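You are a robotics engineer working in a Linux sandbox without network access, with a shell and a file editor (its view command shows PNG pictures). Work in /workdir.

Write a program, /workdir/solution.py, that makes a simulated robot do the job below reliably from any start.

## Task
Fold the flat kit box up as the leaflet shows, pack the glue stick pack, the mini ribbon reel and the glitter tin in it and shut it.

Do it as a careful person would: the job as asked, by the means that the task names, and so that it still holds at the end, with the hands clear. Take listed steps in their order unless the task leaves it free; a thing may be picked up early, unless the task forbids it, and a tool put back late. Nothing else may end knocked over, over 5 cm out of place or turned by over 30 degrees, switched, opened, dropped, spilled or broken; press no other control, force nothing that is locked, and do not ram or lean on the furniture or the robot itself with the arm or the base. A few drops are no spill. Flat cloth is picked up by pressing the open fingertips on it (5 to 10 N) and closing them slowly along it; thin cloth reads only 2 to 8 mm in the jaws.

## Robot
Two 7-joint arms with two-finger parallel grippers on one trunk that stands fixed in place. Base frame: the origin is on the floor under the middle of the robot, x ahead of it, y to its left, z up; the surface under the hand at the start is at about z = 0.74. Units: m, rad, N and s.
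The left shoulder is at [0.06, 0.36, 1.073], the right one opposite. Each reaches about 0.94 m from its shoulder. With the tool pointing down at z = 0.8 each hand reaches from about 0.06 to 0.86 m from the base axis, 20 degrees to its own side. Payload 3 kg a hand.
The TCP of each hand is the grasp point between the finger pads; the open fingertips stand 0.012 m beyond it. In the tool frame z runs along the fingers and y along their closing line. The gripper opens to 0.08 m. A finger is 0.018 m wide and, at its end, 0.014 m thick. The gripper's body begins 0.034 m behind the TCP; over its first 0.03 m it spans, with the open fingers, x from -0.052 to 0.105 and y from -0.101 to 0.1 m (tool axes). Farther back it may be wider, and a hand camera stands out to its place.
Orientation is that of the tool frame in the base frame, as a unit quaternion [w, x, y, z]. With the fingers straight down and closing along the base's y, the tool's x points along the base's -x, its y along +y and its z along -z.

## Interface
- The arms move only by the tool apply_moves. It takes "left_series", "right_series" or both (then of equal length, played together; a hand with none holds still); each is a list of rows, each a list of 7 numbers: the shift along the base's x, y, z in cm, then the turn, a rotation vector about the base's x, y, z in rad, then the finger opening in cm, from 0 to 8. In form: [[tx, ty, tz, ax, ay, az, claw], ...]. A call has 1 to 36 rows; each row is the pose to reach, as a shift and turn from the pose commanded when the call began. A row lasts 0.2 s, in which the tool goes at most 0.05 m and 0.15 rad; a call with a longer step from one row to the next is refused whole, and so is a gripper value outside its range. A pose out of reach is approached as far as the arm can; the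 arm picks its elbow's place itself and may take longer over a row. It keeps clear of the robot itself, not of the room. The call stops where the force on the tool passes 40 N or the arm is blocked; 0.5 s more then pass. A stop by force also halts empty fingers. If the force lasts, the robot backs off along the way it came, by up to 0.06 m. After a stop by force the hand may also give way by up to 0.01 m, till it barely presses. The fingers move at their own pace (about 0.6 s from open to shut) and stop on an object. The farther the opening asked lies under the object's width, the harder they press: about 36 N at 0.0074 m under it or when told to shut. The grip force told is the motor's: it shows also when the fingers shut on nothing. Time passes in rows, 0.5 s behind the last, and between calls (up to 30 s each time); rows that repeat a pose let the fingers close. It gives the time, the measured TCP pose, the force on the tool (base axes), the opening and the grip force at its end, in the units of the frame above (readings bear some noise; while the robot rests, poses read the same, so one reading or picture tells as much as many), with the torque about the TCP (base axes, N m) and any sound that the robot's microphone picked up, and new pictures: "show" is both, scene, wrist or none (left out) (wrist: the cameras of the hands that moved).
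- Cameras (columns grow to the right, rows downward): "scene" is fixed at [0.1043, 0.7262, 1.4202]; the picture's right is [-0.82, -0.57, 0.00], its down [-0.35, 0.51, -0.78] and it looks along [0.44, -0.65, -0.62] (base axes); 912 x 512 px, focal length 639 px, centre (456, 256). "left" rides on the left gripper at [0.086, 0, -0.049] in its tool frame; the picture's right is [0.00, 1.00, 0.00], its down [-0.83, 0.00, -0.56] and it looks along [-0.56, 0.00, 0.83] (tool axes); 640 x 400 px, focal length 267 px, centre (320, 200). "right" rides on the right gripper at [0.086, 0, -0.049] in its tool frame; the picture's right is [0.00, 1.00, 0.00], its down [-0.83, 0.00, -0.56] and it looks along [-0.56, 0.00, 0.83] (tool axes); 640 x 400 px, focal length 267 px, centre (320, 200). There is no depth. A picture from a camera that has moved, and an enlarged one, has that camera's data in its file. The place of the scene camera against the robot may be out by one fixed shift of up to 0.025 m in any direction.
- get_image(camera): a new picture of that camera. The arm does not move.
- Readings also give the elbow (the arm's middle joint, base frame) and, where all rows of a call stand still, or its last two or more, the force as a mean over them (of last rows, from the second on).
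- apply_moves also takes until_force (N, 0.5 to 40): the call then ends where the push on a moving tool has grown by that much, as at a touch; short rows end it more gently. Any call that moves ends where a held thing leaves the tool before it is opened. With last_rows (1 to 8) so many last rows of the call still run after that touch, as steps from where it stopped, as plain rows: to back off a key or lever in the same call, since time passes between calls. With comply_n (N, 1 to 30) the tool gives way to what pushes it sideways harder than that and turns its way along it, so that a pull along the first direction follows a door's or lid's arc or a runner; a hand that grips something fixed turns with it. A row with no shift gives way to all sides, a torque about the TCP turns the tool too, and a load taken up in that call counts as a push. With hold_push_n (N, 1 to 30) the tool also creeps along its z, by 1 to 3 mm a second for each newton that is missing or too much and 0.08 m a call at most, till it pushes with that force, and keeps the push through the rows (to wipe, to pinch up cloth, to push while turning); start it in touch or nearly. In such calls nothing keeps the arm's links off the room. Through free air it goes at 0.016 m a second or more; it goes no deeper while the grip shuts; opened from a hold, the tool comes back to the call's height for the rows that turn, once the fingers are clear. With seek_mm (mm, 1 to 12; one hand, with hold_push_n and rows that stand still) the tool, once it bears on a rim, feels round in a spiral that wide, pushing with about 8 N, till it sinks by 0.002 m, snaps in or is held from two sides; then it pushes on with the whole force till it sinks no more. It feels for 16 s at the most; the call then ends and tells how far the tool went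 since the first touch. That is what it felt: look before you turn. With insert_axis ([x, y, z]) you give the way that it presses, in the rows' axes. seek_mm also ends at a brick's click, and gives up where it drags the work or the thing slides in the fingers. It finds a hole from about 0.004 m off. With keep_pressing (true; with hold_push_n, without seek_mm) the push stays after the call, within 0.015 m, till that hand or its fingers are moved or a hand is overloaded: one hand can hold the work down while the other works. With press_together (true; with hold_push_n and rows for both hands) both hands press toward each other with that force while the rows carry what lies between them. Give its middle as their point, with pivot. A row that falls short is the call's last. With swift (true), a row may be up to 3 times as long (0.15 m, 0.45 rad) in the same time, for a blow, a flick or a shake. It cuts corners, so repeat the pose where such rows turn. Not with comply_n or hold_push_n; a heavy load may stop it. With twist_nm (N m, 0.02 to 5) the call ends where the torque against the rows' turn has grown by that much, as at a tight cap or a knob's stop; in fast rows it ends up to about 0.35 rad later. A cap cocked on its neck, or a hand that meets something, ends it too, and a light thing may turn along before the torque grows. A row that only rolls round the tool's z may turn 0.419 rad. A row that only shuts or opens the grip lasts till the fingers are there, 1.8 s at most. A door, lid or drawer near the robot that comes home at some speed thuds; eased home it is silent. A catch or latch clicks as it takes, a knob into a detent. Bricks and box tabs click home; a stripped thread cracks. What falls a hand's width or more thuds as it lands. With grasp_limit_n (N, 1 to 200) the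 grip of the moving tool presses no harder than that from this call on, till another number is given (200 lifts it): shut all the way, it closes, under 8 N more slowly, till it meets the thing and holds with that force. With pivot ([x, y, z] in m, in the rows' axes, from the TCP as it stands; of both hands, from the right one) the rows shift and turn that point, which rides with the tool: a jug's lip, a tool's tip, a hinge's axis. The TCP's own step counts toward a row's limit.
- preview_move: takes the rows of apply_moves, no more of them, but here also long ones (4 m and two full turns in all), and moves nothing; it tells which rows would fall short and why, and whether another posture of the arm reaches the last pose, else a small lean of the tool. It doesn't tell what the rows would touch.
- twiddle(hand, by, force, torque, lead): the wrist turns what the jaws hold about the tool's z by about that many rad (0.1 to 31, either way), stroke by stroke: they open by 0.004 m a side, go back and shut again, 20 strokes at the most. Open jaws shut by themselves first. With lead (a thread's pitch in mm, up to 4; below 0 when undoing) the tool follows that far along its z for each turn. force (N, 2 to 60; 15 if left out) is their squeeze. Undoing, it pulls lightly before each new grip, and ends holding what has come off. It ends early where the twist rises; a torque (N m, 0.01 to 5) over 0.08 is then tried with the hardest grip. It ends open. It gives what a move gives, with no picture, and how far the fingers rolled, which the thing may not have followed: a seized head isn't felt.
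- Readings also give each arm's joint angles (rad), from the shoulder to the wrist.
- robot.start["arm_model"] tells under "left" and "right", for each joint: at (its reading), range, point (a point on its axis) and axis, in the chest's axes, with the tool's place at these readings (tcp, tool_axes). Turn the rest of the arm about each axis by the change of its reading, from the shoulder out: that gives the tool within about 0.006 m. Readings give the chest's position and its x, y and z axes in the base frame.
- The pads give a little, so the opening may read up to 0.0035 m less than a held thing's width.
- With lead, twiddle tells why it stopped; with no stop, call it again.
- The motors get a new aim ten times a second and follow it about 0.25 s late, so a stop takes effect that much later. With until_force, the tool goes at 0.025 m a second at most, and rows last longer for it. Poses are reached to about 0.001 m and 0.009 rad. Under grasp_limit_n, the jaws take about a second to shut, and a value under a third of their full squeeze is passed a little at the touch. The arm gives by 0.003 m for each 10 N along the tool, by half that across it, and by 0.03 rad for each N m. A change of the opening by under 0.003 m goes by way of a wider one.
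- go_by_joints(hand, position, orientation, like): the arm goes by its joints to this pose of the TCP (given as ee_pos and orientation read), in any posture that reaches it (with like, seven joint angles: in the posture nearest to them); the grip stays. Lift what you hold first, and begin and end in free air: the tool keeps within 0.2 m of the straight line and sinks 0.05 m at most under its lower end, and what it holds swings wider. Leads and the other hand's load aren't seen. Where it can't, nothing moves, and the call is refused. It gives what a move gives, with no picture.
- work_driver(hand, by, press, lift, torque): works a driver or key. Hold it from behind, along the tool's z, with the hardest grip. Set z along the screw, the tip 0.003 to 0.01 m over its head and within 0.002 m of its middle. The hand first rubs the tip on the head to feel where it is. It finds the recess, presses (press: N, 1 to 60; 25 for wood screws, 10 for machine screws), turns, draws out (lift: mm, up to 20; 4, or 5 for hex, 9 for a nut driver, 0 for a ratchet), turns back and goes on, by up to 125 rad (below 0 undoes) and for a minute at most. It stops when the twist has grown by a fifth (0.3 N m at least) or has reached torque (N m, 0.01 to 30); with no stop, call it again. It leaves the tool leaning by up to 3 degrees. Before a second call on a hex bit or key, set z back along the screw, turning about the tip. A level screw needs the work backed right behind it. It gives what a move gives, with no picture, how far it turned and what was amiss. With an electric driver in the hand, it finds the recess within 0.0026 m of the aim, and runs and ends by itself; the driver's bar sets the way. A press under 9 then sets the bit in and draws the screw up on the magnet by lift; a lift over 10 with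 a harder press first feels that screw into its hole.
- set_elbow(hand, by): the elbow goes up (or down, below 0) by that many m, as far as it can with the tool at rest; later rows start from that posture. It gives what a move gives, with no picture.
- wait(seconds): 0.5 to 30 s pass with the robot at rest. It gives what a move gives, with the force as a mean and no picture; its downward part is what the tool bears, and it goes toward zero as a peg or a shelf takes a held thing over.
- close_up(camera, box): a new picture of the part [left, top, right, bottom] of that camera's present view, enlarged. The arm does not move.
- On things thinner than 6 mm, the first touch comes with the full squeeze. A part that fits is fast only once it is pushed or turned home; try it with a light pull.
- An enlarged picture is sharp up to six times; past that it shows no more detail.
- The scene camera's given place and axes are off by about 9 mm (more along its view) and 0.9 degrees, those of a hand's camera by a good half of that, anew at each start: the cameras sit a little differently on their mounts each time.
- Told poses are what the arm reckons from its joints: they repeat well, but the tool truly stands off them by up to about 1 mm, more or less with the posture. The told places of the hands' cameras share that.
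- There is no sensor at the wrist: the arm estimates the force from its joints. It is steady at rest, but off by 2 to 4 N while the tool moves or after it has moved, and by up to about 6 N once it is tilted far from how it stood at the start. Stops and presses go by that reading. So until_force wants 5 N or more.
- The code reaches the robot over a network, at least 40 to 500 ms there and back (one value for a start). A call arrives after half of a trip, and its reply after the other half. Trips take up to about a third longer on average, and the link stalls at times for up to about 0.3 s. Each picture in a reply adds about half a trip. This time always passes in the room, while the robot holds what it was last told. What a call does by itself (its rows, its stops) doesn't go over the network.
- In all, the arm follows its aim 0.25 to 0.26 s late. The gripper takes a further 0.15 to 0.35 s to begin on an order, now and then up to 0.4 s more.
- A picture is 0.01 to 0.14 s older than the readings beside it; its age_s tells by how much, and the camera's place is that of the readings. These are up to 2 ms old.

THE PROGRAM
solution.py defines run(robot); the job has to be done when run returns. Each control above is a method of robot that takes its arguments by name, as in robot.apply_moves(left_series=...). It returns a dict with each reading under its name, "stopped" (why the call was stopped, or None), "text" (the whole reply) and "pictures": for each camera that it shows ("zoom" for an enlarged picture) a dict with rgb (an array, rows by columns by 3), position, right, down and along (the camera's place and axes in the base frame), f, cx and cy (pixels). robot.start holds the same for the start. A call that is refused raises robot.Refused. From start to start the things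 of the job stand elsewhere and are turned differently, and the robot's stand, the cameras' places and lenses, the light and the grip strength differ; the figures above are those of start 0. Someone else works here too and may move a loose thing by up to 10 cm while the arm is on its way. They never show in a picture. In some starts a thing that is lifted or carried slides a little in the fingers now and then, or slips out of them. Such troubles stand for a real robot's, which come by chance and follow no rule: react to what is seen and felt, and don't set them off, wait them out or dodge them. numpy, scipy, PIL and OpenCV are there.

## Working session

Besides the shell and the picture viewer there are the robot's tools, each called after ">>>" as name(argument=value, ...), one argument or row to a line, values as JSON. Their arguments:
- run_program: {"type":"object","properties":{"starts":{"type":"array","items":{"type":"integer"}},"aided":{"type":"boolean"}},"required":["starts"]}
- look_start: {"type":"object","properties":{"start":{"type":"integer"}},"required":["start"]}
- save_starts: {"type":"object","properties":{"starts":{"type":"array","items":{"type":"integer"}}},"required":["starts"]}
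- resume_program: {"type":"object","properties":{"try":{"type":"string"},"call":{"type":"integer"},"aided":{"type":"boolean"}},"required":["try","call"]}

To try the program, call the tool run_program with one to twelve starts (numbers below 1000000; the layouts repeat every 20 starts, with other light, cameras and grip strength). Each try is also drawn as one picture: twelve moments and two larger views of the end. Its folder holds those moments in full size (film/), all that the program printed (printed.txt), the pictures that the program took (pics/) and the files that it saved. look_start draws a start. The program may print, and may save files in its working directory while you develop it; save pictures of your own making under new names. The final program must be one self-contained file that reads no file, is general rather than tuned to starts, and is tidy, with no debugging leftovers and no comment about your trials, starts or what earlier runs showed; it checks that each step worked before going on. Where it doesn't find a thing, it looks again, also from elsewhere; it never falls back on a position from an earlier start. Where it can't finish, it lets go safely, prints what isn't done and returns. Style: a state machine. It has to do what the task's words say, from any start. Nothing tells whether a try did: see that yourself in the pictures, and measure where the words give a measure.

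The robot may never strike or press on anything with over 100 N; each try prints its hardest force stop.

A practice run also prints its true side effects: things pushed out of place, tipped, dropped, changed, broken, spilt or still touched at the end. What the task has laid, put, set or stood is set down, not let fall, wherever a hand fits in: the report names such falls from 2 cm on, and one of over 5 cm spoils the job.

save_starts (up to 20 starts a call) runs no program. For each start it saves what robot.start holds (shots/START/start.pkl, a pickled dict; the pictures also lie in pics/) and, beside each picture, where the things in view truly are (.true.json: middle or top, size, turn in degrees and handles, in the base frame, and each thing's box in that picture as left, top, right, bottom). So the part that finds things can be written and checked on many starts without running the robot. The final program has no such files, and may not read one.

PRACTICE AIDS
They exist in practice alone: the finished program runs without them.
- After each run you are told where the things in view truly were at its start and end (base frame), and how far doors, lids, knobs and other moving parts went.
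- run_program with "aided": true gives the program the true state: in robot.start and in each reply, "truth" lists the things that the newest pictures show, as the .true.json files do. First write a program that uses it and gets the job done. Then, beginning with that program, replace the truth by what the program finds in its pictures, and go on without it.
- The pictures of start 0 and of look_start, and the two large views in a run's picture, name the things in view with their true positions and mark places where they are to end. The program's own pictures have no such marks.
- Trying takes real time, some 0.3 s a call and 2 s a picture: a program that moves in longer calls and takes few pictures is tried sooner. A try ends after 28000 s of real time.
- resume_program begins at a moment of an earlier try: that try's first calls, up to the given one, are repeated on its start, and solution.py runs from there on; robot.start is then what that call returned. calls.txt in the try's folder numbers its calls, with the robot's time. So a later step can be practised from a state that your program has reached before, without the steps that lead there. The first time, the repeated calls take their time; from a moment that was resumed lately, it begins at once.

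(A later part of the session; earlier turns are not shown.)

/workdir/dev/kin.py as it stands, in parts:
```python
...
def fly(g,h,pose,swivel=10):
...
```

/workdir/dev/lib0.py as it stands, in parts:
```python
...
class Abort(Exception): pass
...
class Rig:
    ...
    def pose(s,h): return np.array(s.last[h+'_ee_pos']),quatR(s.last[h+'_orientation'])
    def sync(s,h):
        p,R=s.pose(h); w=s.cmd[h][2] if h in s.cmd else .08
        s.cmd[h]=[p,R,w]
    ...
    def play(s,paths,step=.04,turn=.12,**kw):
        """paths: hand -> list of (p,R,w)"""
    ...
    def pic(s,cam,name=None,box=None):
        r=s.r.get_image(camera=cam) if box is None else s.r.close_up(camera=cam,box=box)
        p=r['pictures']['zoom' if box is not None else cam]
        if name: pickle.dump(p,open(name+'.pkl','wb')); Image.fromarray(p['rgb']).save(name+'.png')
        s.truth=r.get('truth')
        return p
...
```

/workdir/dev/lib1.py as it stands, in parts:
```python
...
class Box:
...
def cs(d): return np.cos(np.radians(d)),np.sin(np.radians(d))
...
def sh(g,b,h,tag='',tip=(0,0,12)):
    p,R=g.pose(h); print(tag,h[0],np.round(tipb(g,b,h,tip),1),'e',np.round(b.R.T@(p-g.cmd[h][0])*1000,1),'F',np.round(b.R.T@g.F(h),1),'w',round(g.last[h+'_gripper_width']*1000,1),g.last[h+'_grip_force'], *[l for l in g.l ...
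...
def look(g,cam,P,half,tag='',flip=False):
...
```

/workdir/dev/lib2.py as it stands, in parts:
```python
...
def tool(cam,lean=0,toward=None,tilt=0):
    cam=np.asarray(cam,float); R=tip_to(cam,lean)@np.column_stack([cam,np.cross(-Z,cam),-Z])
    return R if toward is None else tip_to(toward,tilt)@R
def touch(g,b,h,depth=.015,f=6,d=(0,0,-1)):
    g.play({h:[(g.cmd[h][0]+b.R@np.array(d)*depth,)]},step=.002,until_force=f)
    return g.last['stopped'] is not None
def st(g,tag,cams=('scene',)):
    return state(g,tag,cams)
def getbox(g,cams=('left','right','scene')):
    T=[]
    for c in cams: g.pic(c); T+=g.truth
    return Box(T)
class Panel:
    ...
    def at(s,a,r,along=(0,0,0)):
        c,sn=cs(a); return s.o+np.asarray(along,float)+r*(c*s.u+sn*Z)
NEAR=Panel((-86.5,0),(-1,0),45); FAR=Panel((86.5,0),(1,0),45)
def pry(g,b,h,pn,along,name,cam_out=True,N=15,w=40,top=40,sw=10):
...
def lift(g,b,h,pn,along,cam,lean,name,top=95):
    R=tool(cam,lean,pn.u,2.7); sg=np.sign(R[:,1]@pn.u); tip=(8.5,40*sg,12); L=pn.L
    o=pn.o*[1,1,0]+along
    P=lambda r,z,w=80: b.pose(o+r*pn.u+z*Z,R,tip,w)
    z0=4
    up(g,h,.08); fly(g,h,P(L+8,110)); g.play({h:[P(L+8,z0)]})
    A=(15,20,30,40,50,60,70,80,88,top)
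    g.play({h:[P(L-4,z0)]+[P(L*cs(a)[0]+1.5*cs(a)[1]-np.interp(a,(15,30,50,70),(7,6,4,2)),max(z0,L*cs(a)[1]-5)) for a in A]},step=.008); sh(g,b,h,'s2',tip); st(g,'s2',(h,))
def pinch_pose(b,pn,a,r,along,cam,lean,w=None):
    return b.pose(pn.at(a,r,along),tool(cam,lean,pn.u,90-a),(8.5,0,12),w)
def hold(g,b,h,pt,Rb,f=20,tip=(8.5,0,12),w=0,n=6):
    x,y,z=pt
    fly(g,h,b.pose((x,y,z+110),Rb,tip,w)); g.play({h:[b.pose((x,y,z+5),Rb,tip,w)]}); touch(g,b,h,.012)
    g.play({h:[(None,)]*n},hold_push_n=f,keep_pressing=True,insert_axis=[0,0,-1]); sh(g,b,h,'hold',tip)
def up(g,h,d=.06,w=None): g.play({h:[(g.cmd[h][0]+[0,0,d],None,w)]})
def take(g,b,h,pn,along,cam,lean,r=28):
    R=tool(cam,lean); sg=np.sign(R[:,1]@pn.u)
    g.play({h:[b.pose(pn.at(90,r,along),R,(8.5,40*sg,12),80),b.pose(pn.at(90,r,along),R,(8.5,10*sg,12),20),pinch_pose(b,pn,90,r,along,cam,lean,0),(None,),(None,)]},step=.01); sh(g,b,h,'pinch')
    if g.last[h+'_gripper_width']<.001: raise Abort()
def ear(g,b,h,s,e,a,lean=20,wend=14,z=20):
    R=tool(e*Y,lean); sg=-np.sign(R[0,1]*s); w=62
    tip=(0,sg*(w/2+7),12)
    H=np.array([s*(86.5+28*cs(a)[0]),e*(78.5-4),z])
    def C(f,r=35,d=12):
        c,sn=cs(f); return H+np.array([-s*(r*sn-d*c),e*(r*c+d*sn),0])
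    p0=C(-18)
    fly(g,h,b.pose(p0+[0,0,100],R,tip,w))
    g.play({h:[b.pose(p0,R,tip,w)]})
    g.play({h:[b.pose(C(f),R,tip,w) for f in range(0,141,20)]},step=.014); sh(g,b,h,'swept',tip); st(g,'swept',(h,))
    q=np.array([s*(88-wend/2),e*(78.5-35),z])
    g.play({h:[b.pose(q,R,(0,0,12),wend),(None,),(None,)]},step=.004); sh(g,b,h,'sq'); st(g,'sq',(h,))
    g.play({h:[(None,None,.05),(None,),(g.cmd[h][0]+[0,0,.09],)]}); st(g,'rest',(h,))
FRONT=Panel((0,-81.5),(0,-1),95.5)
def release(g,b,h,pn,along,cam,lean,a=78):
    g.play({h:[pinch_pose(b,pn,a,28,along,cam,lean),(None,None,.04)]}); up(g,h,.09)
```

>>> resume_program(
  try="033_start1",
  call=110,
  aided=true,
)

```text
start 1: the program ran to its end; ended at 250 s after 66 calls; force stops 0; side effects: kit box is still touched; picture: runs/034_start1/film.png
truly, at the start (base frame, m): flat kit box middle [0.463, 0.198, 0.741], turned -1.0 degrees; glue stick pack middle [0.617, -0.156, 0.752], turned 163.0 degrees; flat kit box inside top [0.463, 0.2, 0.743], turned -1.0 degrees; mini ribbon reel middle [0.581, -0.303, 0.753], turned 174.0 degrees; glitter tin middle [0.567, -0.217, 0.753], turned 149.0 degrees; box leaflet middle [0.797, 0.219, 0.873], turned -96.0 degrees; order tray middle [0.59, -0.226, 0.746], turned 159.0 degrees; flat kit box right side middle [0.572, 0.197, 0.741], turned to 0.0 degrees (shut 90.0, open 0.0); flat kit box right back ear middle [0.572, 0.301, 0.741], turned to 0.0 degrees (shut 90.0, open 0.0); flat kit box right front ear middle [0.57, 0.091, 0.741], turned to -0.0 degrees (shut 90.0, open 0.0); flat kit box back wall middle [0.464, 0.303, 0.741], turned to -0.0 degrees (shut 90.0, open 0.0); flat kit box front wall middle [0.461, 0.094, 0.741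], turned to -0.0 degrees (shut 90.0, open 0.0); flat kit box right lid wing middle [0.564, 0.404, 0.741], turned to 0.0 degrees (shut 90.0, open 0.0); flat kit box wall top middle [0.461, 0.068, 0.741], turned to -0.0 degrees (shut 90.0, open 0.0); flat kit box inner wall middle [0.461, 0.043, 0.741], turned to -0.0 degrees (shut 90.0, open 0.0); purple t-shirt middle [0.832, -0.255, 0.776], its own corners (two of the hem, then the upper outer ends) [[0.832, -0.175, 0.742], [0.843, -0.248, 0.742], [0.74, -0.302, 0.741], [0.915, -0.2, 0.741]], the middle of its top edge [0.819, -0.337, 0.745], 19% lying open
truly, at the end (base frame, m): flat kit box middle [0.428, 0.2, 0.741], turned 1.0 degrees; glue stick pack middle [0.617, -0.156, 0.752], turned 163.0 degrees; flat kit box inside top [0.428, 0.201, 0.743], turned 1.0 degrees; flat kit box inner wall middle [0.43, 0.044, 0.743], turned to -0.5 degrees (shut 90.0, open 0.0); flat kit box wall top middle [0.43, 0.069, 0.743], turned to -0.9 degrees (shut 90.0, open 0.0); flat kit box back wall middle [0.426, 0.304, 0.741], turned to 0.1 degrees (shut 90.0, open 0.0); flat kit box left back ear middle [0.356, 0.277, 0.771], turned to 89.8 degrees (shut 90.0, open 0.0); flat kit box right back ear middle [0.501, 0.278, 0.773], turned to 90.7 degrees (shut 90.0, open 0.0); flat kit box left side middle [0.333, 0.198, 0.763], turned to 69.3 degrees (shut 90.0, open 0.0); flat kit box right side middle [0.525, 0.201, 0.762], turned to 62.7 degrees (shut 90.0, open 0.0); flat kit box front wall middle [0.429, 0.095, 0.742], turned to 1.4 degrees (shut 90.0, open 0.0); flat kit box left front ear middle [0.361, 0.121, 0.773], turned to 91.9 degrees (shut 90.0, open 0.0); flat kit box right front ear middle [0.5, 0.124,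 0.775], turned to 92.5 degrees (shut 90.0, open 0.0); flat kit box lid middle [0.425, 0.403, 0.742], turned to -0.1 degrees (shut 90.0, open 0.0); flat kit box right lid wing middle [0.524, 0.407, 0.742], turned to 0.2 degrees (shut 90.0, open 0.0); flat kit box left lid wing middle [0.326, 0.404, 0.742], turned to 1.0 degrees (shut 90.0, open 0.0)
truly, parts that move: flat kit box right side turns from 90 (shut) to 0 (open) degrees: 0 at the start, 0 to 92.2 on the way, 62.7 at the end; flat kit box right back ear turns from 90 (shut) to 0 (open) degrees: 0 at the start, 0 to 167 on the way, 90.7 at the end; flat kit box right front ear turns from 90 (shut) to 0 (open) degrees: -0 at the start, -0 to 167.5 on the way, 92.5 at the end; flat kit box back wall turns from 90 (shut) to 0 (open) degrees: -0 at the start, -0 to 0.1 on the way, 0.1 at the end; flat kit box front wall turns from 90 (shut) to 0 (open) degrees: -0 at the start, -0 to 1.4 on the way, 1.4 at the end; flat kit box right lid wing turns from 90 (shut) to 0 (open) degrees: 0 at the start, 0 to 0.2 on the way, 0.2 at the end; flat kit box wall top turns from 90 (shut) to 0 (open) degrees: -0 at the start, -0.9 to 0.2 on the way, -0.9 at the end; flat kit box inner wall turns from 90 (shut) to 0 (open) degrees: -0 at the start, -0.5 to 0.3 on the way, -0.5 at the end
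```

```bash
cd /workdir; dev/lg
```

```text
hold l [ 0.1 27.8  2.7] e [0. 0. 0.] F [-3.9  1.6 23.5] w 79.6 0.1
## held [0.427, 0.198, 0.741] 1.0 0 L=75 R=62 lb=90 rb=91 lw=1
swept r [ 66.4 -55.5  20.7] e [-1.   0.1  0.6] F [-0.5 -0.8  1.8] w 62.3 0.1
## swept [0.427, 0.198, 0.741] 1.0 0 L=75 R=59 rf=146 lb=90 rb=91 lw=1
sq r [ 81.4 -43.8  20.3] e [ 0.3 -0.4  0.3] F [ 3.2 -1.  -0.8] w 12.3 1.7
## sq [0.427, 0.198, 0.741] 1.0 0 L=75 R=92 rf=168 lb=90 rb=91 lw=1
## rest [0.427, 0.198, 0.741] 1.0 0 L=75 R=63 rf=93 lb=90 rb=91 lw=1
swept r [-65.  -56.   20.1] e [ 0.3 -0.3  0. ] F [ 0.6 -1.2  1.6] w 62.0 0.4
## swept [0.427, 0.198, 0.741] 1.0 0 L=71 R=63 lf=150 rf=92 lb=90 rb=91 lw=1
sq r [-81.4 -43.3  20.4] e [-0.5  0.2  0.4] F [-2.5  0.3  0.2] w 14.0 1.1
## sq [0.427, 0.198, 0.741] 1.0 0 L=88 R=63 lf=166 rf=92 lb=90 rb=91 lw=1
## rest [0.427, 0.198, 0.741] 1.0 0 L=69 R=63 lf=92 rf=92 lb=90 rb=91 lw=1
## end [0.427, 0.198, 0.741] 1.0 0 L=69 R=63 lf=92 rf=92 lb=90 rb=91 lw=1
edge r [  -0.5 -175.9    0.8] e [0. 0. 0.] F [-0.7 -1.3  0.8] w 20.0 0.0
s1 r [  -0.3 -145.3   59.5] e [0. 0. 0.] F [-0.8  0.1 -0.4] w 20.0 0.1
## rel1 [0.427, 0.199, 0.741] 1.0 0 L=69 R=63 lf=92 rf=92 lb=90 rb=91 F=1 T=-1 lw=1
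edge r [  -0.3 -175.8    1.1] e [0. 0. 0.] F [-1.1 -0.3 -0.5] w 20.0 0.1
s1 r [  -0.1 -146.8   59.7] e [0. 0. 0.] F [-0.8  1.2 -0.6] w 20.0 0.0
## rel1 [0.428, 0.199, 0.741] 1.0 0 L=69 R=63 lf=92 rf=92 lb=90 rb=91 lw=1
edge r [  -0.3 -175.2    1.1] e [0. 0. 0.] F [ 0.1 -0.3  0.2] w 20.0 0.0
s1 r [  -0.  -148.6   59.2] e [0. 0. 0.] F [-1.   1.1  0.3] w 20.0 0.1
## rel1 [0.428, 0.199, 0.741] 1.0 0 L=69 R=63 lf=92 rf=92 lb=90 rb=91 F=1 T=-1 lw=1
edge r [  -0.2 -175.1    1. ] e [0. 0. 0.] F [-2.2 -1.   0.9] w 20.0 0.1
s1 r [  -0.6 -151.8   59.9] e [0. 0. 0.] F [-1.9  0.  -0.5] w 20.0 0.0
## rel1 [0.428, 0.2, 0.741] 1.0 0 L=69 R=63 lf=92 rf=92 lb=90 rb=91 F=1 T=-1 lw=1
ABORT
176 250.2 s get_image
```

```bash
cd /workdir; sed -n 135,152p $(dev/last)calls.txt | tr '\n' ';'; cat > dev/p13.py <<'EOF'
def main(robot):
    g=Rig(robot); b=getbox(g); h='right'; pn=FRONT
    g.play({'left':[(None,)]*4},hold_push_n=20,keep_pressing=True,insert_axis=[0,0,-1]); sh(g,b,'left','hold')
    R=tool(pn.u,0); tip=(-9,0,12); L=pn.L; u=b.R@pn.u
    for N,al,w,dz in ((10,0,20,.001),(16,0,20,.001),(12,0,80,.001)):
        o=pn.o*[1,1,0]+al*X
        P=lambda r,z: b.pose(o+r*pn.u+z*Z,R,tip,w)
        g.play({h:[P(L+12,30),P(L+9,5)]}); g.sync(h); touch(g,b,h,.010); sh(g,b,h,'table',tip)
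        touch(g,b,h,.024,6,-pn.u); sh(g,b,h,'edge',tip)
        g.play({h:[(None,)]*8},hold_push_n=N,insert_axis=list(-u),keep_pressing=True); sh(g,b,h,'push',tip); st(g,'',(h,))
        for k in range(3):
            p0=g.cmd[h][0].copy()
            g.play({h:[(p0+Z*dz*i,) for i in range(1,6)]},hold_push_n=N,insert_axis=list(-u)); sh(g,b,h,'up',tip); st(g,'',(h,))
        g.play({h:[P(L+14,30)]})
EOF
dev/mk dev/p13.py
```

```text
135 188.4 s get_image;136 190.6 s go_by_joints;137 192.0 s apply_moves;138 193.2 s apply_moves;139 195.5 s apply_moves;140 195.8 s get_image;141 198.9 s apply_moves;142 199.2 s get_image;143 201.3 s apply_moves;144 201.5 s get_image;145 201.8 s get_image;146 202.1 s get_image;147 202.4 s get_image;148 202.7 s get_image;149 203.0 s get_image;150 203.3 s get_image;151 204.9 s go_by_joints;152 206.2 s apply_moves;
```

>>> resume_program(
  try="034_start1",
  call=151,
  aided=true,
)

```text
start 1: the program ran to its end; ended at 251 s after 40 calls; force stops 0; side effects: kit box is still touched; picture: runs/035_start1/film.png
truly, at the start (base frame, m): flat kit box middle [0.463, 0.198, 0.741], turned -1.0 degrees; glue stick pack middle [0.617, -0.156, 0.752], turned 163.0 degrees; flat kit box inside top [0.463, 0.2, 0.743], turned -1.0 degrees; mini ribbon reel middle [0.581, -0.303, 0.753], turned 174.0 degrees; glitter tin middle [0.567, -0.217, 0.753], turned 149.0 degrees; box leaflet middle [0.797, 0.219, 0.873], turned -96.0 degrees; order tray middle [0.59, -0.226, 0.746], turned 159.0 degrees; flat kit box right side middle [0.572, 0.197, 0.741], turned to 0.0 degrees (shut 90.0, open 0.0); flat kit box right back ear middle [0.572, 0.301, 0.741], turned to 0.0 degrees (shut 90.0, open 0.0); flat kit box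 right front ear middle [0.57, 0.091, 0.741], turned to -0.0 degrees (shut 90.0, open 0.0); flat kit box back wall middle [0.464, 0.303, 0.741], turned to -0.0 degrees (shut 90.0, open 0.0); flat kit box front wall middle [0.461, 0.094, 0.741], turned to -0.0 degrees (shut 90.0, open 0.0); flat kit box right lid wing middle [0.564, 0.404, 0.741], turned to 0.0 degrees (shut 90.0, open 0.0); flat kit box wall top middle [0.461, 0.068, 0.741], turned to -0.0 degrees (shut 90.0, open 0.0); flat kit box inner wall middle [0.461, 0.043, 0.741], turned to -0.0 degrees (shut 90.0, open 0.0); purple t-shirt middle [0.832, -0.255, 0.776], its own corners (two of the hem, then the upper outer ends) [[0.832, -0.175, 0.742], [0.843, -0.248, 0.742], [0.74, -0.302, 0.741], [0.915, -0.2, 0.741]], the middle of its top edge [0.819, -0.337, 0.745], 19% lying open
truly, at the end (base frame, m): flat kit box middle [0.428, 0.201, 0.741], turned 1.0 degrees; flat kit box inside top [0.428, 0.202, 0.743], turned 1.0 degrees; flat kit box inner wall middle [0.43, 0.045, 0.742], turned to 0.7 degrees (shut 90.0, open 0.0); flat kit box wall top middle [0.429, 0.071, 0.742], turned to 0.6 degrees (shut 90.0, open 0.0); flat kit box back wall middle [0.427, 0.305, 0.741], turned to 0.2 degrees (shut 90.0, open 0.0); flat kit box left back ear middle [0.356, 0.278, 0.771], turned to 89.8 degrees (shut 90.0, open 0.0); flat kit box right back ear middle [0.501, 0.279, 0.773], turned to 90.7 degrees (shut 90.0, open 0.0); flat kit box left side middle [0.333, 0.2, 0.763], turned to 69.3 degrees (shut 90.0, open 0.0); flat kit box right side middle [0.525, 0.202, 0.762], turned to 62.7 degrees (shut 90.0, open 0.0); flat kit box front wall middle [0.429, 0.096, 0.741], turned to -0.0 degrees (shut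 90.0, open 0.0); flat kit box left front ear middle [0.361, 0.123, 0.773], turned to 91.9 degrees (shut 90.0, open 0.0); flat kit box right front ear middle [0.5, 0.125, 0.775], turned to 92.5 degrees (shut 90.0, open 0.0); flat kit box lid middle [0.426, 0.404, 0.742], turned to -0.2 degrees (shut 90.0, open 0.0); flat kit box right lid wing middle [0.525, 0.408, 0.742], turned to 0.2 degrees (shut 90.0, open 0.0); flat kit box left lid wing middle [0.326, 0.406, 0.742], turned to 1.0 degrees (shut 90.0, open 0.0); flat kit box lid flap middle [0.425, 0.499, 0.742], turned to 0.0 degrees (shut 90.0, open 0.0)
truly, parts that move: flat kit box right side turns from 90 (shut) to 0 (open) degrees: 0 at the start, 0 to 92.2 on the way, 62.7 at the end; flat kit box right back ear turns from 90 (shut) to 0 (open) degrees: 0 at the start, 0 to 90.8 on the way, 90.7 at the end; flat kit box right front ear turns from 90 (shut) to 0 (open) degrees: -0 at the start, -0 to 167.5 on the way, 92.5 at the end; flat kit box back wall turns from 90 (shut) to 0 (open) degrees: -0 at the start, -0 to 0.2 on the way, 0.2 at the end; flat kit box front wall turns from 90 (shut) to 0 (open) degrees: -0 at the start, -0 to 4.7 on the way, -0 at the end; flat kit box right lid wing turns from 90 (shut) to 0 (open) degrees: 0 at the start, 0 to 0.2 on the way, 0.2 at the end; flat kit box wall top turns from 90 (shut) to 0 (open) degrees: -0 at the start, -0 to 6.1 on the way, 0.6 at the end; flat kit box inner wall turns from 90 (shut) to 0 (open) degrees: -0 at the start, -0 to 5.6 on the way, 0.7 at the end
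```

```bash
cd /workdir; dev/lg | sed -E 's/ L=.* rb=9[0-9]//'
```

```text
hold l [ 0.2 19.3  4.5] e [0. 0. 0.] F [-1.4  0.9 19.8] w 79.7 0.1
table r [   0.1 -186.6    0.9] e [0. 0. 0.] F [0.9 0.8 0.9] w 19.5 0.1
edge r [   0.5 -176.2    1. ] e [0. 0. 0.] F [0.  0.1 0. ] w 19.5 0.1
push r [   0.8 -175.7    1.1] e [0. 0. 0.] F [-0.3 -9.   1.4] w 19.6 0.2
##  [0.427, 0.199, 0.741] 1.0 0 lw=1
up r [   1.  -174.9    4.4] e [0. 0. 0.] F [-0.6 -8.8 -0.5] w 19.6 0.6
##  [0.427, 0.199, 0.741] 1.0 0 F=2 lw=1
up r [   0.9 -174.1    9.4] e [0. 0. 0.] F [ 0.  -9.7 -0.3] w 19.6 0.5
##  [0.427, 0.2, 0.741] 1.0 0 F=4 T=2 I=1 lw=1
up r [   0.9 -173.7   14.5] e [0. 0. 0.] F [ 0.1 -9.   0. ] w 19.6 0.3
##  [0.427, 0.2, 0.741] 1.0 0 F=5 T=4 I=3 lw=1
table r [  -0.8 -181.3    0.9] e [0. 0. 0.] F [-0.1 -0.2  0.2] w 19.5 0.1
edge r [  -0.3 -174.8    1. ] e [0. 0. 0.] F [-0.6 -0.1 -0.3] w 19.5 0.0
push r [   0.1 -173.8    0.8] e [0. 0. 0.] F [ -0.9 -15.8   4.9] w 19.5 0.0
##  [0.428, 0.2, 0.741] 1.0 0 T=1 I=1 lw=1
up r [  -0.  -173.2    3.8] e [0. 0. 0.] F [ -0.3 -15.3   0. ] w 19.5 0.1
##  [0.428, 0.201, 0.741] 1.0 0 F=2 T=1 I=1 lw=1
up r [   0.2 -172.4    9.6] e [0. 0. 0.] F [ -0.7 -15.3  -0.1] w 19.5 0.0
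##  [0.428, 0.201, 0.741] 1.0 0 F=3 T=3 I=2 lw=1
up r [   0.2 -171.3   14.6] e [0. 0. 0.] F [ -0.  -14.9   1.5] w 19.5 0.1
##  [0.428, 0.201, 0.741] 1.0 0 F=3 T=6 I=6 lw=1
table r [  -1.5 -179.6    1.2] e [0. 0. 0.] F [-0.7  0.8  0.9] w 80.0 0.0
edge r [  -0.6 -177.     1.1] e [0. 0. 0.] F [-1.3 -0.8 -0.4] w 80.0 0.0
push r [  -0.5 -176.8    1. ] e [0. 0. 0.] F [ -2.4 -12.    2.4] w 80.0 0.0
##  [0.428, 0.201, 0.741] 1.0 0 lw=1
up r [  -0.4 -176.6    4.9] e [0. 0. 0.] F [ -0.5 -10.6  -0.3] w 80.0 0.2
##  [0.428, 0.201, 0.741] 1.0 0 F=2 lw=1
up r [  -0.5 -175.9    9.6] e [0. 0. 0.] F [  1.5 -11.   -0.5] w 80.0 0.0
##  [0.428, 0.201, 0.741] 1.0 0 F=3 T=2 I=2 lw=1
up r [  -0.5 -175.1   14.2] e [0. 0. 0.] F [ -0.1 -11.5   1. ] w 80.0 0.2
##  [0.428, 0.201, 0.741] 1.0 0 F=4 T=5 I=4 lw=1
191 250.9 s apply_moves
```

```bash
cd /workdir; ls runs | tail -3; cat > dev/p14.py <<'EOF'
def main(robot):
    g=Rig(robot); b=getbox(g); h='right'; pn=FRONT
    g.play({'left':[(None,)]*4},hold_push_n=20,keep_pressing=True,insert_axis=[0,0,-1]); sh(g,b,'left','hold')
    R=tool(pn.u,0); tip=(-9,0,12); L=pn.L; u=b.R@pn.u; w=30; N=10
    o=pn.o*[1,1,0]
    P=lambda r,z,lean=0: b.pose(o+r*pn.u+z*Z,tool(pn.u,lean),tip,w)
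    g.play({h:[P(L+12,30),P(L+9,5)]}); g.sync(h); touch(g,b,h,.010); sh(g,b,h,'table',tip)
    touch(g,b,h,.024,6,-pn.u); sh(g,b,h,'edge',tip)
    p0=g.cmd[h][0].copy()
    H=[0]*6+[1,2,3,4,5,7,9,11,13,15,18,21,24,27,30,33,36,39,42,45]
    g.play({h:[(p0+(Z*z-u*z*z/130)/1000,) for z in H]},hold_push_n=N,insert_axis=list(-u)); sh(g,b,h,'up',tip); st(g,'',(h,))
    for r,z,l in ((62,42,8),(48,42,16),(34,45,22),(20,50,25),(5,58,25),(-10,65,25),(-25,66,28),(-34,58,30),(-38,45,30),(-38,35,30)):
        g.play({h:[P(r,z,l)]},step=.005); sh(g,b,h,'p',tip); st(g,'',(h,))
        if g.last['stopped']: raise Abort()
    look(g,'scene',b.P(0,-60,20),.15,'end'); look(g,'left',b.P(0,-60,20),.15,'end')
    g.play({h:[P(-30,70,30),P(-10,120,25)]}); st(g,'rest',(h,'left'))
EOF
dev/mk dev/p14.py
```

```text
033_start1
034_start1
035_start1
```

>>> resume_program(
  try="034_start1",
  call=151,
  aided=true,
)

```text
start 1: the program crashed; ended at 235 s after 29 calls; force stops 0; side effects: kit box is still touched; picture: runs/036_start1/film.png
truly, at the start (base frame, m): flat kit box middle [0.463, 0.198, 0.741], turned -1.0 degrees; glue stick pack middle [0.617, -0.156, 0.752], turned 163.0 degrees; flat kit box inside top [0.463, 0.2, 0.743], turned -1.0 degrees; mini ribbon reel middle [0.581, -0.303, 0.753], turned 174.0 degrees; glitter tin middle [0.567, -0.217, 0.753], turned 149.0 degrees; box leaflet middle [0.797, 0.219, 0.873], turned -96.0 degrees; order tray middle [0.59, -0.226, 0.746], turned 159.0 degrees; flat kit box right side middle [0.572, 0.197, 0.741], turned to 0.0 degrees (shut 90.0, open 0.0); flat kit box right back ear middle [0.572, 0.301, 0.741], turned to 0.0 degrees (shut 90.0, open 0.0); flat kit box right front ear middle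 [0.57, 0.091, 0.741], turned to -0.0 degrees (shut 90.0, open 0.0); flat kit box back wall middle [0.464, 0.303, 0.741], turned to -0.0 degrees (shut 90.0, open 0.0); flat kit box front wall middle [0.461, 0.094, 0.741], turned to -0.0 degrees (shut 90.0, open 0.0); flat kit box right lid wing middle [0.564, 0.404, 0.741], turned to 0.0 degrees (shut 90.0, open 0.0); flat kit box wall top middle [0.461, 0.068, 0.741], turned to -0.0 degrees (shut 90.0, open 0.0); flat kit box inner wall middle [0.461, 0.043, 0.741], turned to -0.0 degrees (shut 90.0, open 0.0); purple t-shirt middle [0.832, -0.255, 0.776], its own corners (two of the hem, then the upper outer ends) [[0.832, -0.175, 0.742], [0.843, -0.248, 0.742], [0.74, -0.302, 0.741], [0.915, -0.2, 0.741]], the middle of its top edge [0.819, -0.337, 0.745], 19% lying open
truly, at the end (base frame, m): flat kit box middle [0.428, 0.199, 0.741], turned 1.0 degrees; flat kit box inside top [0.428, 0.201, 0.743], turned 1.0 degrees; flat kit box front wall middle [0.429, 0.095, 0.742], turned to 0.8 degrees (shut 90.0, open 0.0); flat kit box left front ear middle [0.361, 0.121, 0.773], turned to 92.0 degrees (shut 90.0, open 0.0); flat kit box right front ear middle [0.5, 0.123, 0.775], turned to 92.5 degrees (shut 90.0, open 0.0); flat kit box wall top middle [0.429, 0.069, 0.742], turned to -0.7 degrees (shut 90.0, open 0.0); flat kit box back wall middle [0.426, 0.304, 0.741], turned to 0.1 degrees (shut 90.0, open 0.0); flat kit box left back ear middle [0.356, 0.277, 0.771], turned to 89.8 degrees (shut 90.0, open 0.0); flat kit box right back ear middle [0.501, 0.278, 0.773], turned to 90.7 degrees (shut 90.0, open 0.0); flat kit box left side middle [0.333, 0.198, 0.763], turned to 69.3 degrees (shut 90.0, open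 0.0); flat kit box right side middle [0.525, 0.2, 0.762], turned to 62.7 degrees (shut 90.0, open 0.0); flat kit box inner wall middle [0.429, 0.044, 0.742], turned to -0.8 degrees (shut 90.0, open 0.0); flat kit box lid middle [0.425, 0.403, 0.742], turned to -0.1 degrees (shut 90.0, open 0.0); flat kit box right lid wing middle [0.524, 0.407, 0.742], turned to 0.2 degrees (shut 90.0, open 0.0); flat kit box left lid wing middle [0.326, 0.404, 0.742], turned to 1.0 degrees (shut 90.0, open 0.0); flat kit box lid flap middle [0.424, 0.497, 0.741], turned to 0.0 degrees (shut 90.0, open 0.0)
truly, parts that move: flat kit box right side turns from 90 (shut) to 0 (open) degrees: 0 at the start, 0 to 62.7 on the way, 62.7 at the end; flat kit box right back ear turns from 90 (shut) to 0 (open) degrees: 0 at the start, 0 to 90.7 on the way, 90.7 at the end; flat kit box right front ear turns from 90 (shut) to 0 (open) degrees: -0 at the start, -0 to 92.5 on the way, 92.5 at the end; flat kit box back wall turns from 90 (shut) to 0 (open) degrees: -0 at the start, -0 to 0.1 on the way, 0.1 at the end; flat kit box front wall turns from 90 (shut) to 0 (open) degrees: -0 at the start, -0 to 14 on the way, 0.8 at the end; flat kit box right lid wing turns from 90 (shut) to 0 (open) degrees: 0 at the start, 0 to 0.2 on the way, 0.2 at the end; flat kit box wall top turns from 90 (shut) to 0 (open) degrees: -0 at the start, -0.8 to 14.3 on the way, -0.7 at the end; flat kit box inner wall turns from 90 (shut) to 0 (open) degrees: -0 at the start, -0.8 to 13 on the way, -0.8 at the end
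Traceback (most recent call last):
  File "solution.py", line 15, in run
    try: main(robot)
         ~~~~^^^^^^^
  File "solution.py", line 281, in main
    look(g,'scene',b.P(0,-60,20),.15,'end'); look(g,'left',b.P(0,-60,20),.15,'end')
    ~~~~^^^^^^^^^^^^^^^^^^^^^^^^^^^^^^^^^^^
  File "solution.py", line 144, in look
    if cam=='scene': pic=g.r.start['pictures']['scene']
                         ~~~~~~~~~~~~~~~~~~~~~^^^^^^^^^
KeyError: 'scene'
```

```bash
cd /workdir; dev/lg
```

```text
hold l [ 0.2 19.3  4.5] e [0. 0. 0.] F [-1.4  0.9 19.8] w 79.7 0.0
table r [   0.4 -186.6    1.1] e [0. 0. 0.] F [0.3 0.8 0.9] w 29.5 0.0
edge r [  -0.1 -176.3    1.2] e [0. 0. 0.] F [-0.1  0.  -0.2] w 29.5 0.4
up r [   1.  -161.3   45.7] e [0. 0. 0.] F [-0.3 -6.6  1.6] w 29.5 0.1
##  [0.428, 0.2, 0.741] 1.0 0 L=69 R=63 lf=92 rf=92 lb=90 rb=91 F=14 T=14 I=13 lw=1
p r [   0.1 -141.3   43. ] e [0.  2.2 1. ] F [ 0.7 -0.5  0.3] w 29.5 0.1
##  [0.428, 0.2, 0.741] 1.0 0 L=69 R=63 lf=92 rf=92 lb=90 rb=91 F=1 T=-1 I=-1 lw=1
p r [  -0.4 -126.8   42. ] e [-0.4  2.7 -0.1] F [-1.   1.   0.6] w 29.5 0.0
##  [0.428, 0.2, 0.741] 1.0 0 L=69 R=63 lf=92 rf=92 lb=90 rb=91 F=1 T=-1 I=-1 lw=1
p r [  -0.1 -112.5   45. ] e [-0.1  2.9 -0.1] F [-2.6 -0.1  0.1] w 29.5 0.0
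##  [0.428, 0.2, 0.741] 1.0 0 L=69 R=63 lf=92 rf=92 lb=90 rb=91 F=1 T=-1 I=-1 lw=1
p r [ -0.8 -98.5  49.7] e [-0.8  2.9 -0.4] F [-0.  -0.2  1.5] w 29.5 0.1
##  [0.428, 0.2, 0.741] 1.0 0 L=69 R=63 lf=92 rf=92 lb=90 rb=91 F=1 T=-1 I=-1 lw=1
p r [ -0.3 -83.7  57.9] e [-0.3  2.7 -0.2] F [-0.7  0.1  0.6] w 29.5 0.2
##  [0.428, 0.199, 0.741] 1.0 0 L=69 R=63 lf=92 rf=92 lb=90 rb=91 F=1 T=-1 I=-1 lw=1
p r [ -0.2 -68.6  65.5] e [-0.3  2.8  0.4] F [-0.5 -0.1  2. ] w 29.5 0.2
##  [0.428, 0.199, 0.741] 1.0 0 L=69 R=63 lf=92 rf=92 lb=90 rb=91 F=1 T=-1 I=-1 lw=1
p r [ -0.6 -54.1  66. ] e [-0.6  2.4 -0.1] F [-0.2 -0.4  2.6] w 29.5 0.0
##  [0.428, 0.199, 0.741] 1.0 0 L=69 R=63 lf=92 rf=92 lb=90 rb=91 F=1 T=-1 I=-1 lw=1
p r [ -0.7 -45.4  57.6] e [-0.7  2.1 -0.5] F [-0.3  0.1  1.9] w 29.5 0.0
##  [0.428, 0.199, 0.741] 1.0 0 L=69 R=63 lf=92 rf=92 lb=90 rb=91 F=1 T=-1 I=-1 lw=1
p r [ -0.3 -40.9  44.8] e [-0.3  2.6 -0.2] F [-1.  -1.2  2.7] w 29.5 0.1
##  [0.428, 0.199, 0.741] 1.0 0 L=69 R=63 lf=92 rf=92 lb=90 rb=91 F=1 T=-1 I=-1 lw=1
p r [ -0.7 -41.2  35.2] e [-0.8  2.3  0.1] F [0.2 0.3 2.5] w 29.5 0.1
##  [0.428, 0.199, 0.741] 1.0 0 L=69 R=63 lf=92 rf=92 lb=90 rb=91 F=1 T=-1 I=-1 lw=1
180 235.1 s get_image
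    ~~~~^^^^^^^^^^^^^^^^^^^^^^^^^^^^^^^^^^^
  File "solution.py", line 144, in look
    if cam=='scene': pic=g.r.start['pictures']['scene']
                         ~~~~~~~~~~~~~~~~~~~~~^^^^^^^^^
KeyError: 'scene'
```

```bash
cd /workdir; python3 - <<'EOF'
import re
s=open('dev/lib1.py').read()
s=s.replace("if cam=='scene': pic=g.r.start['pictures']['scene']","if cam=='scene': pic=g.pic('scene')")
open('dev/lib1.py','w').write(s)
EOF
cat > dev/p14.py <<'EOF'
def main(robot):
    g=Rig(robot); b=getbox(g); h='right'; pn=FRONT
    g.play({'left':[(None,)]*4},hold_push_n=20,keep_pressing=True,insert_axis=[0,0,-1]); sh(g,b,'left','hold')
    R=tool(pn.u,0); tip=(-9,0,12); L=pn.L; u=b.R@pn.u; w=30
    o=pn.o*[1,1,0]
    P=lambda r,z,lean=0: b.pose(o+r*pn.u+z*Z,tool(pn.u,lean),tip,w)
    g.play({h:[P(L+12,30),P(L+9,5)]}); g.sync(h); touch(g,b,h,.010); sh(g,b,h,'table',tip)
    touch(g,b,h,.024,6,-pn.u); sh(g,b,h,'edge',tip)
    p0=g.cmd[h][0].copy()
    H=[0]*6+[1,2,3,4,5,7,9,11,13,15]
    g.play({h:[(p0+(Z*z-u*z*z/130)/1000,) for z in H]},hold_push_n=14,insert_axis=list(-u)); sh(g,b,h,'up',tip); st(g,'',(h,))
    for r,z in ((88,21),(83,27),(77,32),(70,37),(62,41)):
        g.play({h:[P(r,z)]},step=.003); sh(g,b,h,'p',tip); st(g,'',(h,))
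    g.play({h:[P(L+4,35),P(L+9,5)]}); g.sync(h); st(g,'rest',(h,))
    g.play({h:[P(L+5,2),P(L-2,2)]},step=.003); sh(g,b,h,'p',tip); st(g,'',(h,))
    for r,z,l in ((89,7,0),(84,15,0),(76,24,4),(62,33,10),(48,39,16),(34,45,22),(20,50,25),(5,58,25),(-10,65,25),(-25,66,28),(-34,58,30),(-38,45,30),(-38,35,30)):
        g.play({h:[P(r,z,l)]},step=.004); sh(g,b,h,'p',tip); st(g,'',(h,))
        if g.last['stopped']: raise Abort()
    look(g,'scene',b.P(0,-60,20),.15,'end'); look(g,'left',b.P(0,-60,20),.15,'end')
    g.play({h:[P(-30,70,30),P(-10,120,25)]}); st(g,'rest',(h,'left'))
EOF
dev/mk dev/p14.py; cat > dev/lg <<'EOF'
#!/bin/bash
cd /workdir; cut -c1-${1:-190} $(dev/last)log.txt | grep -v '^fly' | sed -E 's/ (lf|rf|lb|rb|F|T|I|B|Lid|lw|rw|fl)=-?[01]\b//g; s/ (lf|rf|lb|rb)=(89|9[0-3])\b//g; s/ e \[0. 0. 0.\]//; s/\[ +/[/g; s/ +/ /g' | awk '/^##/{printf " %s",$0;next}{printf "\n%s",$0}END{print ""}'; tail -1 $(dev/last)calls.txt; tail -5 $(dev/last)printed.txt | cut -c1-250
EOF
```

```text
(no output)
```

>>> resume_program(
  try="034_start1",
  call=151,
  aided=true,
)

```text
start 1: the program ran to its end; ended at 250 s after 47 calls; force stops 1, the hardest at 44 N; side effects: kit box is still touched; kit box inner is still touched; picture: runs/037_start1/film.png
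truly, at the start (base frame, m): flat kit box middle [0.463, 0.198, 0.741], turned -1.0 degrees; glue stick pack middle [0.617, -0.156, 0.752], turned 163.0 degrees; flat kit box inside top [0.463, 0.2, 0.743], turned -1.0 degrees; mini ribbon reel middle [0.581, -0.303, 0.753], turned 174.0 degrees; glitter tin middle [0.567, -0.217, 0.753], turned 149.0 degrees; box leaflet middle [0.797, 0.219, 0.873], turned -96.0 degrees; order tray middle [0.59, -0.226, 0.746], turned 159.0 degrees; flat kit box right side middle [0.572, 0.197, 0.741], turned to 0.0 degrees (shut 90.0, open 0.0); flat kit box right back ear middle [0.572, 0.301, 0.741], turned to 0.0 degrees (shut 90.0, open 0.0); flat kit box right front ear middle [0.57, 0.091, 0.741], turned to -0.0 degrees (shut 90.0, open 0.0); flat kit box back wall middle [0.464, 0.303, 0.741], turned to -0.0 degrees (shut 90.0, open 0.0); flat kit box front wall middle [0.461, 0.094, 0.741], turned to -0.0 degrees (shut 90.0, open 0.0); flat kit box right lid wing middle [0.564, 0.404, 0.741], turned to 0.0 degrees (shut 90.0, open 0.0); flat kit box wall top middle [0.461, 0.068, 0.741], turned to -0.0 degrees (shut 90.0, open 0.0); flat kit box inner wall middle [0.461, 0.043, 0.741], turned to -0.0 degrees (shut 90.0, open 0.0); purple t-shirt middle [0.832, -0.255, 0.776], its own corners (two of the hem, then the upper outer ends) [[0.832, -0.175, 0.742], [0.843, -0.248, 0.742], [0.74, -0.302, 0.741], [0.915, -0.2, 0.741]], the middle of its top edge [0.819, -0.337, 0.745], 19% lying open
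truly, at the end (base frame, m): flat kit box middle [0.429, 0.204, 0.741], turned 1.0 degrees; flat kit box inside top [0.429, 0.205, 0.743], turned 1.0 degrees; flat kit box inner wall middle [0.429, 0.153, 0.799], turned to 52.7 degrees (shut 90.0, open 0.0); flat kit box wall top middle [0.43, 0.13, 0.789], turned to 9.9 degrees (shut 90.0, open 0.0); flat kit box front wall middle [0.43, 0.126, 0.764], turned to 99.3 degrees (shut 90.0, open 0.0); flat kit box left front ear middle [0.357, 0.139, 0.772], turned to 120.7 degrees (shut 90.0, open 0.0); flat kit box right front ear middle [0.502, 0.141, 0.772], turned to 119.9 degrees (shut 90.0, open 0.0); flat kit box back wall middle [0.427, 0.308, 0.742], turned to 0.1 degrees (shut 90.0, open 0.0); flat kit box left back ear middle [0.356, 0.281, 0.772], turned to 89.7 degrees (shut 90.0, open 0.0); flat kit box right back ear middle [0.5, 0.282, 0.772], turned to 90.6 degrees (shut 90.0, open 0.0); flat kit box left side middle [0.333, 0.202, 0.762], turned to 67.4 degrees (shut 90.0, open 0.0); flat kit box right side middle [0.524, 0.205, 0.762], turned to 66.2 degrees (shut 90.0, open 0.0); flat kit box lid middle [0.426, 0.407, 0.742], turned to -0.1 degrees (shut 90.0, open 0.0); flat kit box left lid wing middle [0.327, 0.408, 0.742], turned to 1.0 degrees (shut 90.0, open 0.0); flat kit box right lid wing middle [0.525, 0.411, 0.742], turned to 0.2 degrees (shut 90.0, open 0.0); flat kit box lid flap middle [0.425, 0.501, 0.741], turned to 0.0 degrees (shut 90.0, open 0.0)
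truly, parts that move: flat kit box right side turns from 90 (shut) to 0 (open) degrees: 0 at the start, 0 to 67.8 on the way, 66.2 at the end; flat kit box right back ear turns from 90 (shut) to 0 (open) degrees: 0 at the start, 0 to 90.7 on the way, 90.6 at the end; flat kit box right front ear turns from 90 (shut) to 0 (open) degrees: -0 at the start, -0 to 123.3 on the way, 119.9 at the end; flat kit box back wall turns from 90 (shut) to 0 (open) degrees: -0 at the start, -0 to 0.2 on the way, 0.1 at the end; flat kit box front wall turns from 90 (shut) to 0 (open) degrees: -0 at the start, -0.2 to 100.2 on the way, 99.3 at the end; flat kit box right lid wing turns from 90 (shut) to 0 (open) degrees: 0 at the start, 0 to 0.2 on the way, 0.2 at the end; flat kit box wall top turns from 90 (shut) to 0 (open) degrees: -0 at the start, -0 to 18 on the way, 9.9 at the end; flat kit box inner wall turns from 90 (shut) to 0 (open) degrees: -0 at the start, -0 to 83.6 on the way, 52.7 at the end
```

```bash
cd /workdir; dev/lg
```

```text
hold l [0.2 19.3 4.5] F [-1.4 0.9 19.8] w 79.7 0.0
table r [0.4 -186.6 1.1] F [0.3 0.8 0.9] w 29.5 0.0
edge r [-0.1 -176.3 1.2] F [-0.1 0. -0.2] w 29.5 0.4
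up r [1.1 -172.4 14.4] F [-0.8 -12. 1. ] w 29.6 0.1 ## [0.428, 0.201, 0.741] 1.0 0 L=69 R=63 F=3 T=5 I=5
p r [0.9 -169.6 22.6] e [0.9 -0.1 1.6] F [0.4 -14.1 2.5] w 29.4 0.0 ## [0.428, 0.201, 0.741] 1.0 0 L=69 R=63 F=2 T=11 I=11
p r [1.1 -164.6 29.4] e [1. -0.1 2.4] F [-0.7 -14.1 6.4] w 29.5 0.1 ## [0.428, 0.201, 0.741] 1.0 0 L=69 R=63 T=18 I=20
p r [0.9 -157.6 36.8] e [0.9 0.9 4.8] F [-0.7 -15.1 11.9] w 29.5 0.0 ## [0.428, 0.201, 0.741] 1.0 0 L=69 R=63 T=16 I=36
p r [0.9 -148.2 42.6] e [0.9 3.2 5.5] F [0.2 -8.7 9.9] w 29.5 0.0 ## [0.428, 0.201, 0.741] 1.0 0 L=69 R=63 T=13 I=54
p r [0.9 -139. 45.5] e [0.8 4.4 4.4] F [1.5 -5.2 7.8] w 29.5 0.0 ## [0.428, 0.201, 0.741] 1.0 0 L=69 R=63 T=13 I=67 ## rest [0.428, 0.201, 0.741] 1.0 0 L=69 R=63 T=5 I=31
p r [-0.2 -175.2 2.2] e [-0.2 -0.3 0.1] F [0.1 0.7 0.5] w 29.5 0.0 ## [0.428, 0.201, 0.741] 1.0 0 L=69 R=63 T=5 I=31
p r [0.3 -171. 7.2] e [0.3 -0.6 0.1] F [-0.5 -0.7 0.2] w 29.5 0.0 ## [0.428, 0.201, 0.741] 1.0 0 L=69 R=63 T=5 I=31
p r [0.2 -166. 15.1] e [0.2 -0.6 0. ] F [-1.1 -1.6 0.2] w 29.6 0.1 ## [0.428, 0.201, 0.741] 1.0 0 L=69 R=63 F=2 T=6 I=34
p r [0.3 -158.5 23.8] e [0.4 -1. -0.2] F [0.4 -0.4 -1.2] w 29.4 0.0 ## [0.428, 0.201, 0.741] 1.0 0 L=69 R=63 F=2 T=8 I=40
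p r [0.4 -143.9 33. ] e [0.5 -0.4 0. ] F [-0.4 -2.7 1.8] w 29.5 0.0 ## [0.428, 0.2, 0.741] 1.0 0 L=69 R=63 F=4 T=12 I=55
p r [0.5 -130.8 38.8] e [0.5 -1.3 -0.3] F [-0.8 -5.5 1.2] w 29.5 0.1 ## [0.428, 0.2, 0.741] 1.0 0 L=69 R=63 F=16 T=14 I=57
p r [0.3 -116.9 46. ] e [0.3 -1.5 0.9] F [-0.3 -6.8 3. ] w 29.5 0.0 ## [0.428, 0.2, 0.741] 1.0 0 L=69 R=63 F=26 T=18 I=73
p r [0.6 -102.7 51. ] e [0.6 -1.2 0.9] F [0.3 -5.4 4.1] w 29.5 0.2 ## [0.428, 0.2, 0.741] 1.0 0 L=69 R=63 F=39 T=18 I=84
p r [0.6 -86.9 58.9] e [0.5 -0.4 0.8] F [-0.3 -4.2 2.9] w 29.5 0.1 ## [0.428, 0.2, 0.741] 1.0 0 L=69 R=63 F=58 T=15 I=77
p r [0.2 -71.8 65.6] e [0.2 -0.4 0.5] F [-1.1 -1.5 3.4] w 29.5 0.0 ## [0.428, 0.2, 0.741] 1.0 0 L=69 R=63 F=76 T=12 I=62
p r [0.2 -56.8 67.1] e [0.1 -0.3 1. ] F [-0.3 -2. 4.8] w 29.5 0.0 ## [0.428, 0.2, 0.741] 1.0 0 L=69 R=63 lf=99 rf=104 F=90 T=10 I=52
p r [0.1 -46.7 64.9] e [0. 0.8 6.8] F [-3.3 -1.7 18.2] w 29.5 0.7 ## [0.428, 0.2, 0.741] 1.0 0 L=69 R=68 lf=128 rf=123 F=100 T=12 I=54
NOTE ['stopped in row 4 (right hand): the force on the tool passed its limit at 44 N (the readings are from after the stop); the commanded pose is now the measured one']
p r [1.1 -43.8 66.2] F [0.4 0.5 7.1] w 29.4 0.1 ## [0.429, 0.204, 0.741] 1.0 0 L=67 R=66 lf=121 rf=120 F=99 T=10 I=53
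ABORT
198 249.6 s get_image
```

```bash
cd /workdir; cat >> dev/lib2.py <<'EOF'
def overfold(g,b,h,pn,along,cam,lean,top=152,r=33):
    R=tool(cam,lean,pn.u,2.7); sg=np.sign(R[:,1]@pn.u); tip=(8.5,40*sg,12)
    def P(a,r):
        c,s=cs(a); return b.pose(pn.at(a,r,along)+1.5*(s*pn.u-c*Z),R,tip,80)
    g.play({h:[P(a,np.interp(a,(95,120),(38,r))) for a in list(range(100,top,10))+[top]]+[(None,)]},step=.004); sh(g,b,h,'over',tip); st(g,'over',(h,))
    g.play({h:[P(a,r) for a in (135,120,105,90,75)]},step=.008); st(g,'rest',(h,))
def front1(g,b,h='right',w=30):
    pn=FRONT; tip=(-9,0,12); L=pn.L; u=b.R@pn.u; o=pn.o*[1,1,0]
    P=lambda r,z,lean=0: b.pose(o+r*pn.u+z*Z,tool(pn.u,lean),tip,w)
    fly(g,h,P(L+9,110))
    g.play({h:[P(L+9,5)]}); touch(g,b,h,.010)
    touch(g,b,h,.024,6,-pn.u); sh(g,b,h,'edge',tip)
    p0=g.cmd[h][0].copy()
    H=[0]*6+[1,2,3,4,5,7,9,11,13,15]
    g.play({h:[(p0+(Z*z-u*z*z/130)/1000,) for z in H]},hold_push_n=14,insert_axis=list(-u)); sh(g,b,h,'up',tip); st(g,'',(h,))
    g.play({h:[P(r,z) for r,z in ((88,21),(83,27),(77,32),(72,36))]},step=.003); sh(g,b,h,'p',tip); st(g,'',(h,))
    g.play({h:[P(L+4,35),P(L+9,5)]}); g.sync(h); st(g,'rest',(h,))
    g.play({h:[P(*a) for a in ((L+5,3,0),(89,7,0),(78,15,4),(62,22,12),(44,30,18),(26,35,22),(12,38,22),(2,38,20))]},step=.005); sh(g,b,h,'p',tip); st(g,'',(h,))
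    for r,z,l in ((5,56,22),(-8,64,25),(-22,64,28),(-31,58,30),(-35,48,30),(-35,38,30)):
        g.play({h:[P(r,z,l)]},step=.004); sh(g,b,h,'p',tip); st(g,'',(h,))
        if g.last['stopped']: raise Abort()
    g.play({h:[P(-30,70,30),P(-10,120,25)]}); st(g,'rest',(h,'left'))
EOF
cat > dev/p15.py <<'EOF'
def main(robot):
    g=Rig(robot); b=Box(robot.start['truth'])
    hold(g,b,'left',(42,20,3),tool(Y,30),20,w=60)
    pry(g,b,'right',NEAR,-35*Y,'left side'); b=getbox(g,('right',))
    al=-30*Y
    lift(g,b,'right',NEAR,al,-Y,20,'left side')
    overfold(g,b,'right',NEAR,al,-Y,20)
    take(g,b,'right',NEAR,al,-Y,20)
    g.play({'left':[(g.cmd['left'][0]+[0,0.02,.04],),b.pose((50,200,150),tool(Y,20))]})
    b=getbox(g)
    b.c=b.c+[-.03,0,0]
    g.play({'right':[pinch_pose(b,NEAR,90,28,al,-Y,20),(None,)]},step=.02)
    g.play({'right':[pinch_pose(b,NEAR,a,28,al,-Y,20) for a in (90,100,110,118,123)]+[(None,)]}); sh(g,b,'right','over')
    b=getbox(g)
    pry(g,b,'left',FAR,30*Y,'right side',False,N=18); b=getbox(g,('left',))
    lift(g,b,'left',FAR,25*Y,Y,20,'right side')
    g.play({'right':[pinch_pose(b,NEAR,a,28,al,-Y,20) for a in (118,110,100,90)]+[(None,)]})
    overfold(g,b,'left',FAR,25*Y,Y,20); up(g,'left',.09)
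    b=getbox(g); st(g,'sides',('left','right','scene'))
    ear(g,b,'left',1,1,85)
    ear(g,b,'left',-1,1,90)
    release(g,b,'right',NEAR,-30*Y,-Y,20,88)
    fly(g,'right',b.pose((0,-120,130),tool(-Y,20)))
    b=getbox(g)
    hold(g,b,'left',(0,28,3),tool(Y,6),20,w=80)
    ear(g,b,'right',1,-1,85)
    ear(g,b,'right',-1,-1,85)
    b=getbox(g); st(g,'ears',('left','right','scene'))
    front1(g,b)
EOF
dev/mk dev/p15.py; sed -i "s/sh(g,b,h,'swept',tip); st(g,'swept',(h,))//; s/sh(g,b,h,'sq'); st(g,'sq',(h,))/st(g,'sq',(h,))/; s/,step=.014); \$/,step=.014)/" dev/lib2.py; dev/mk dev/p15.py
```

```text
(no output)
```

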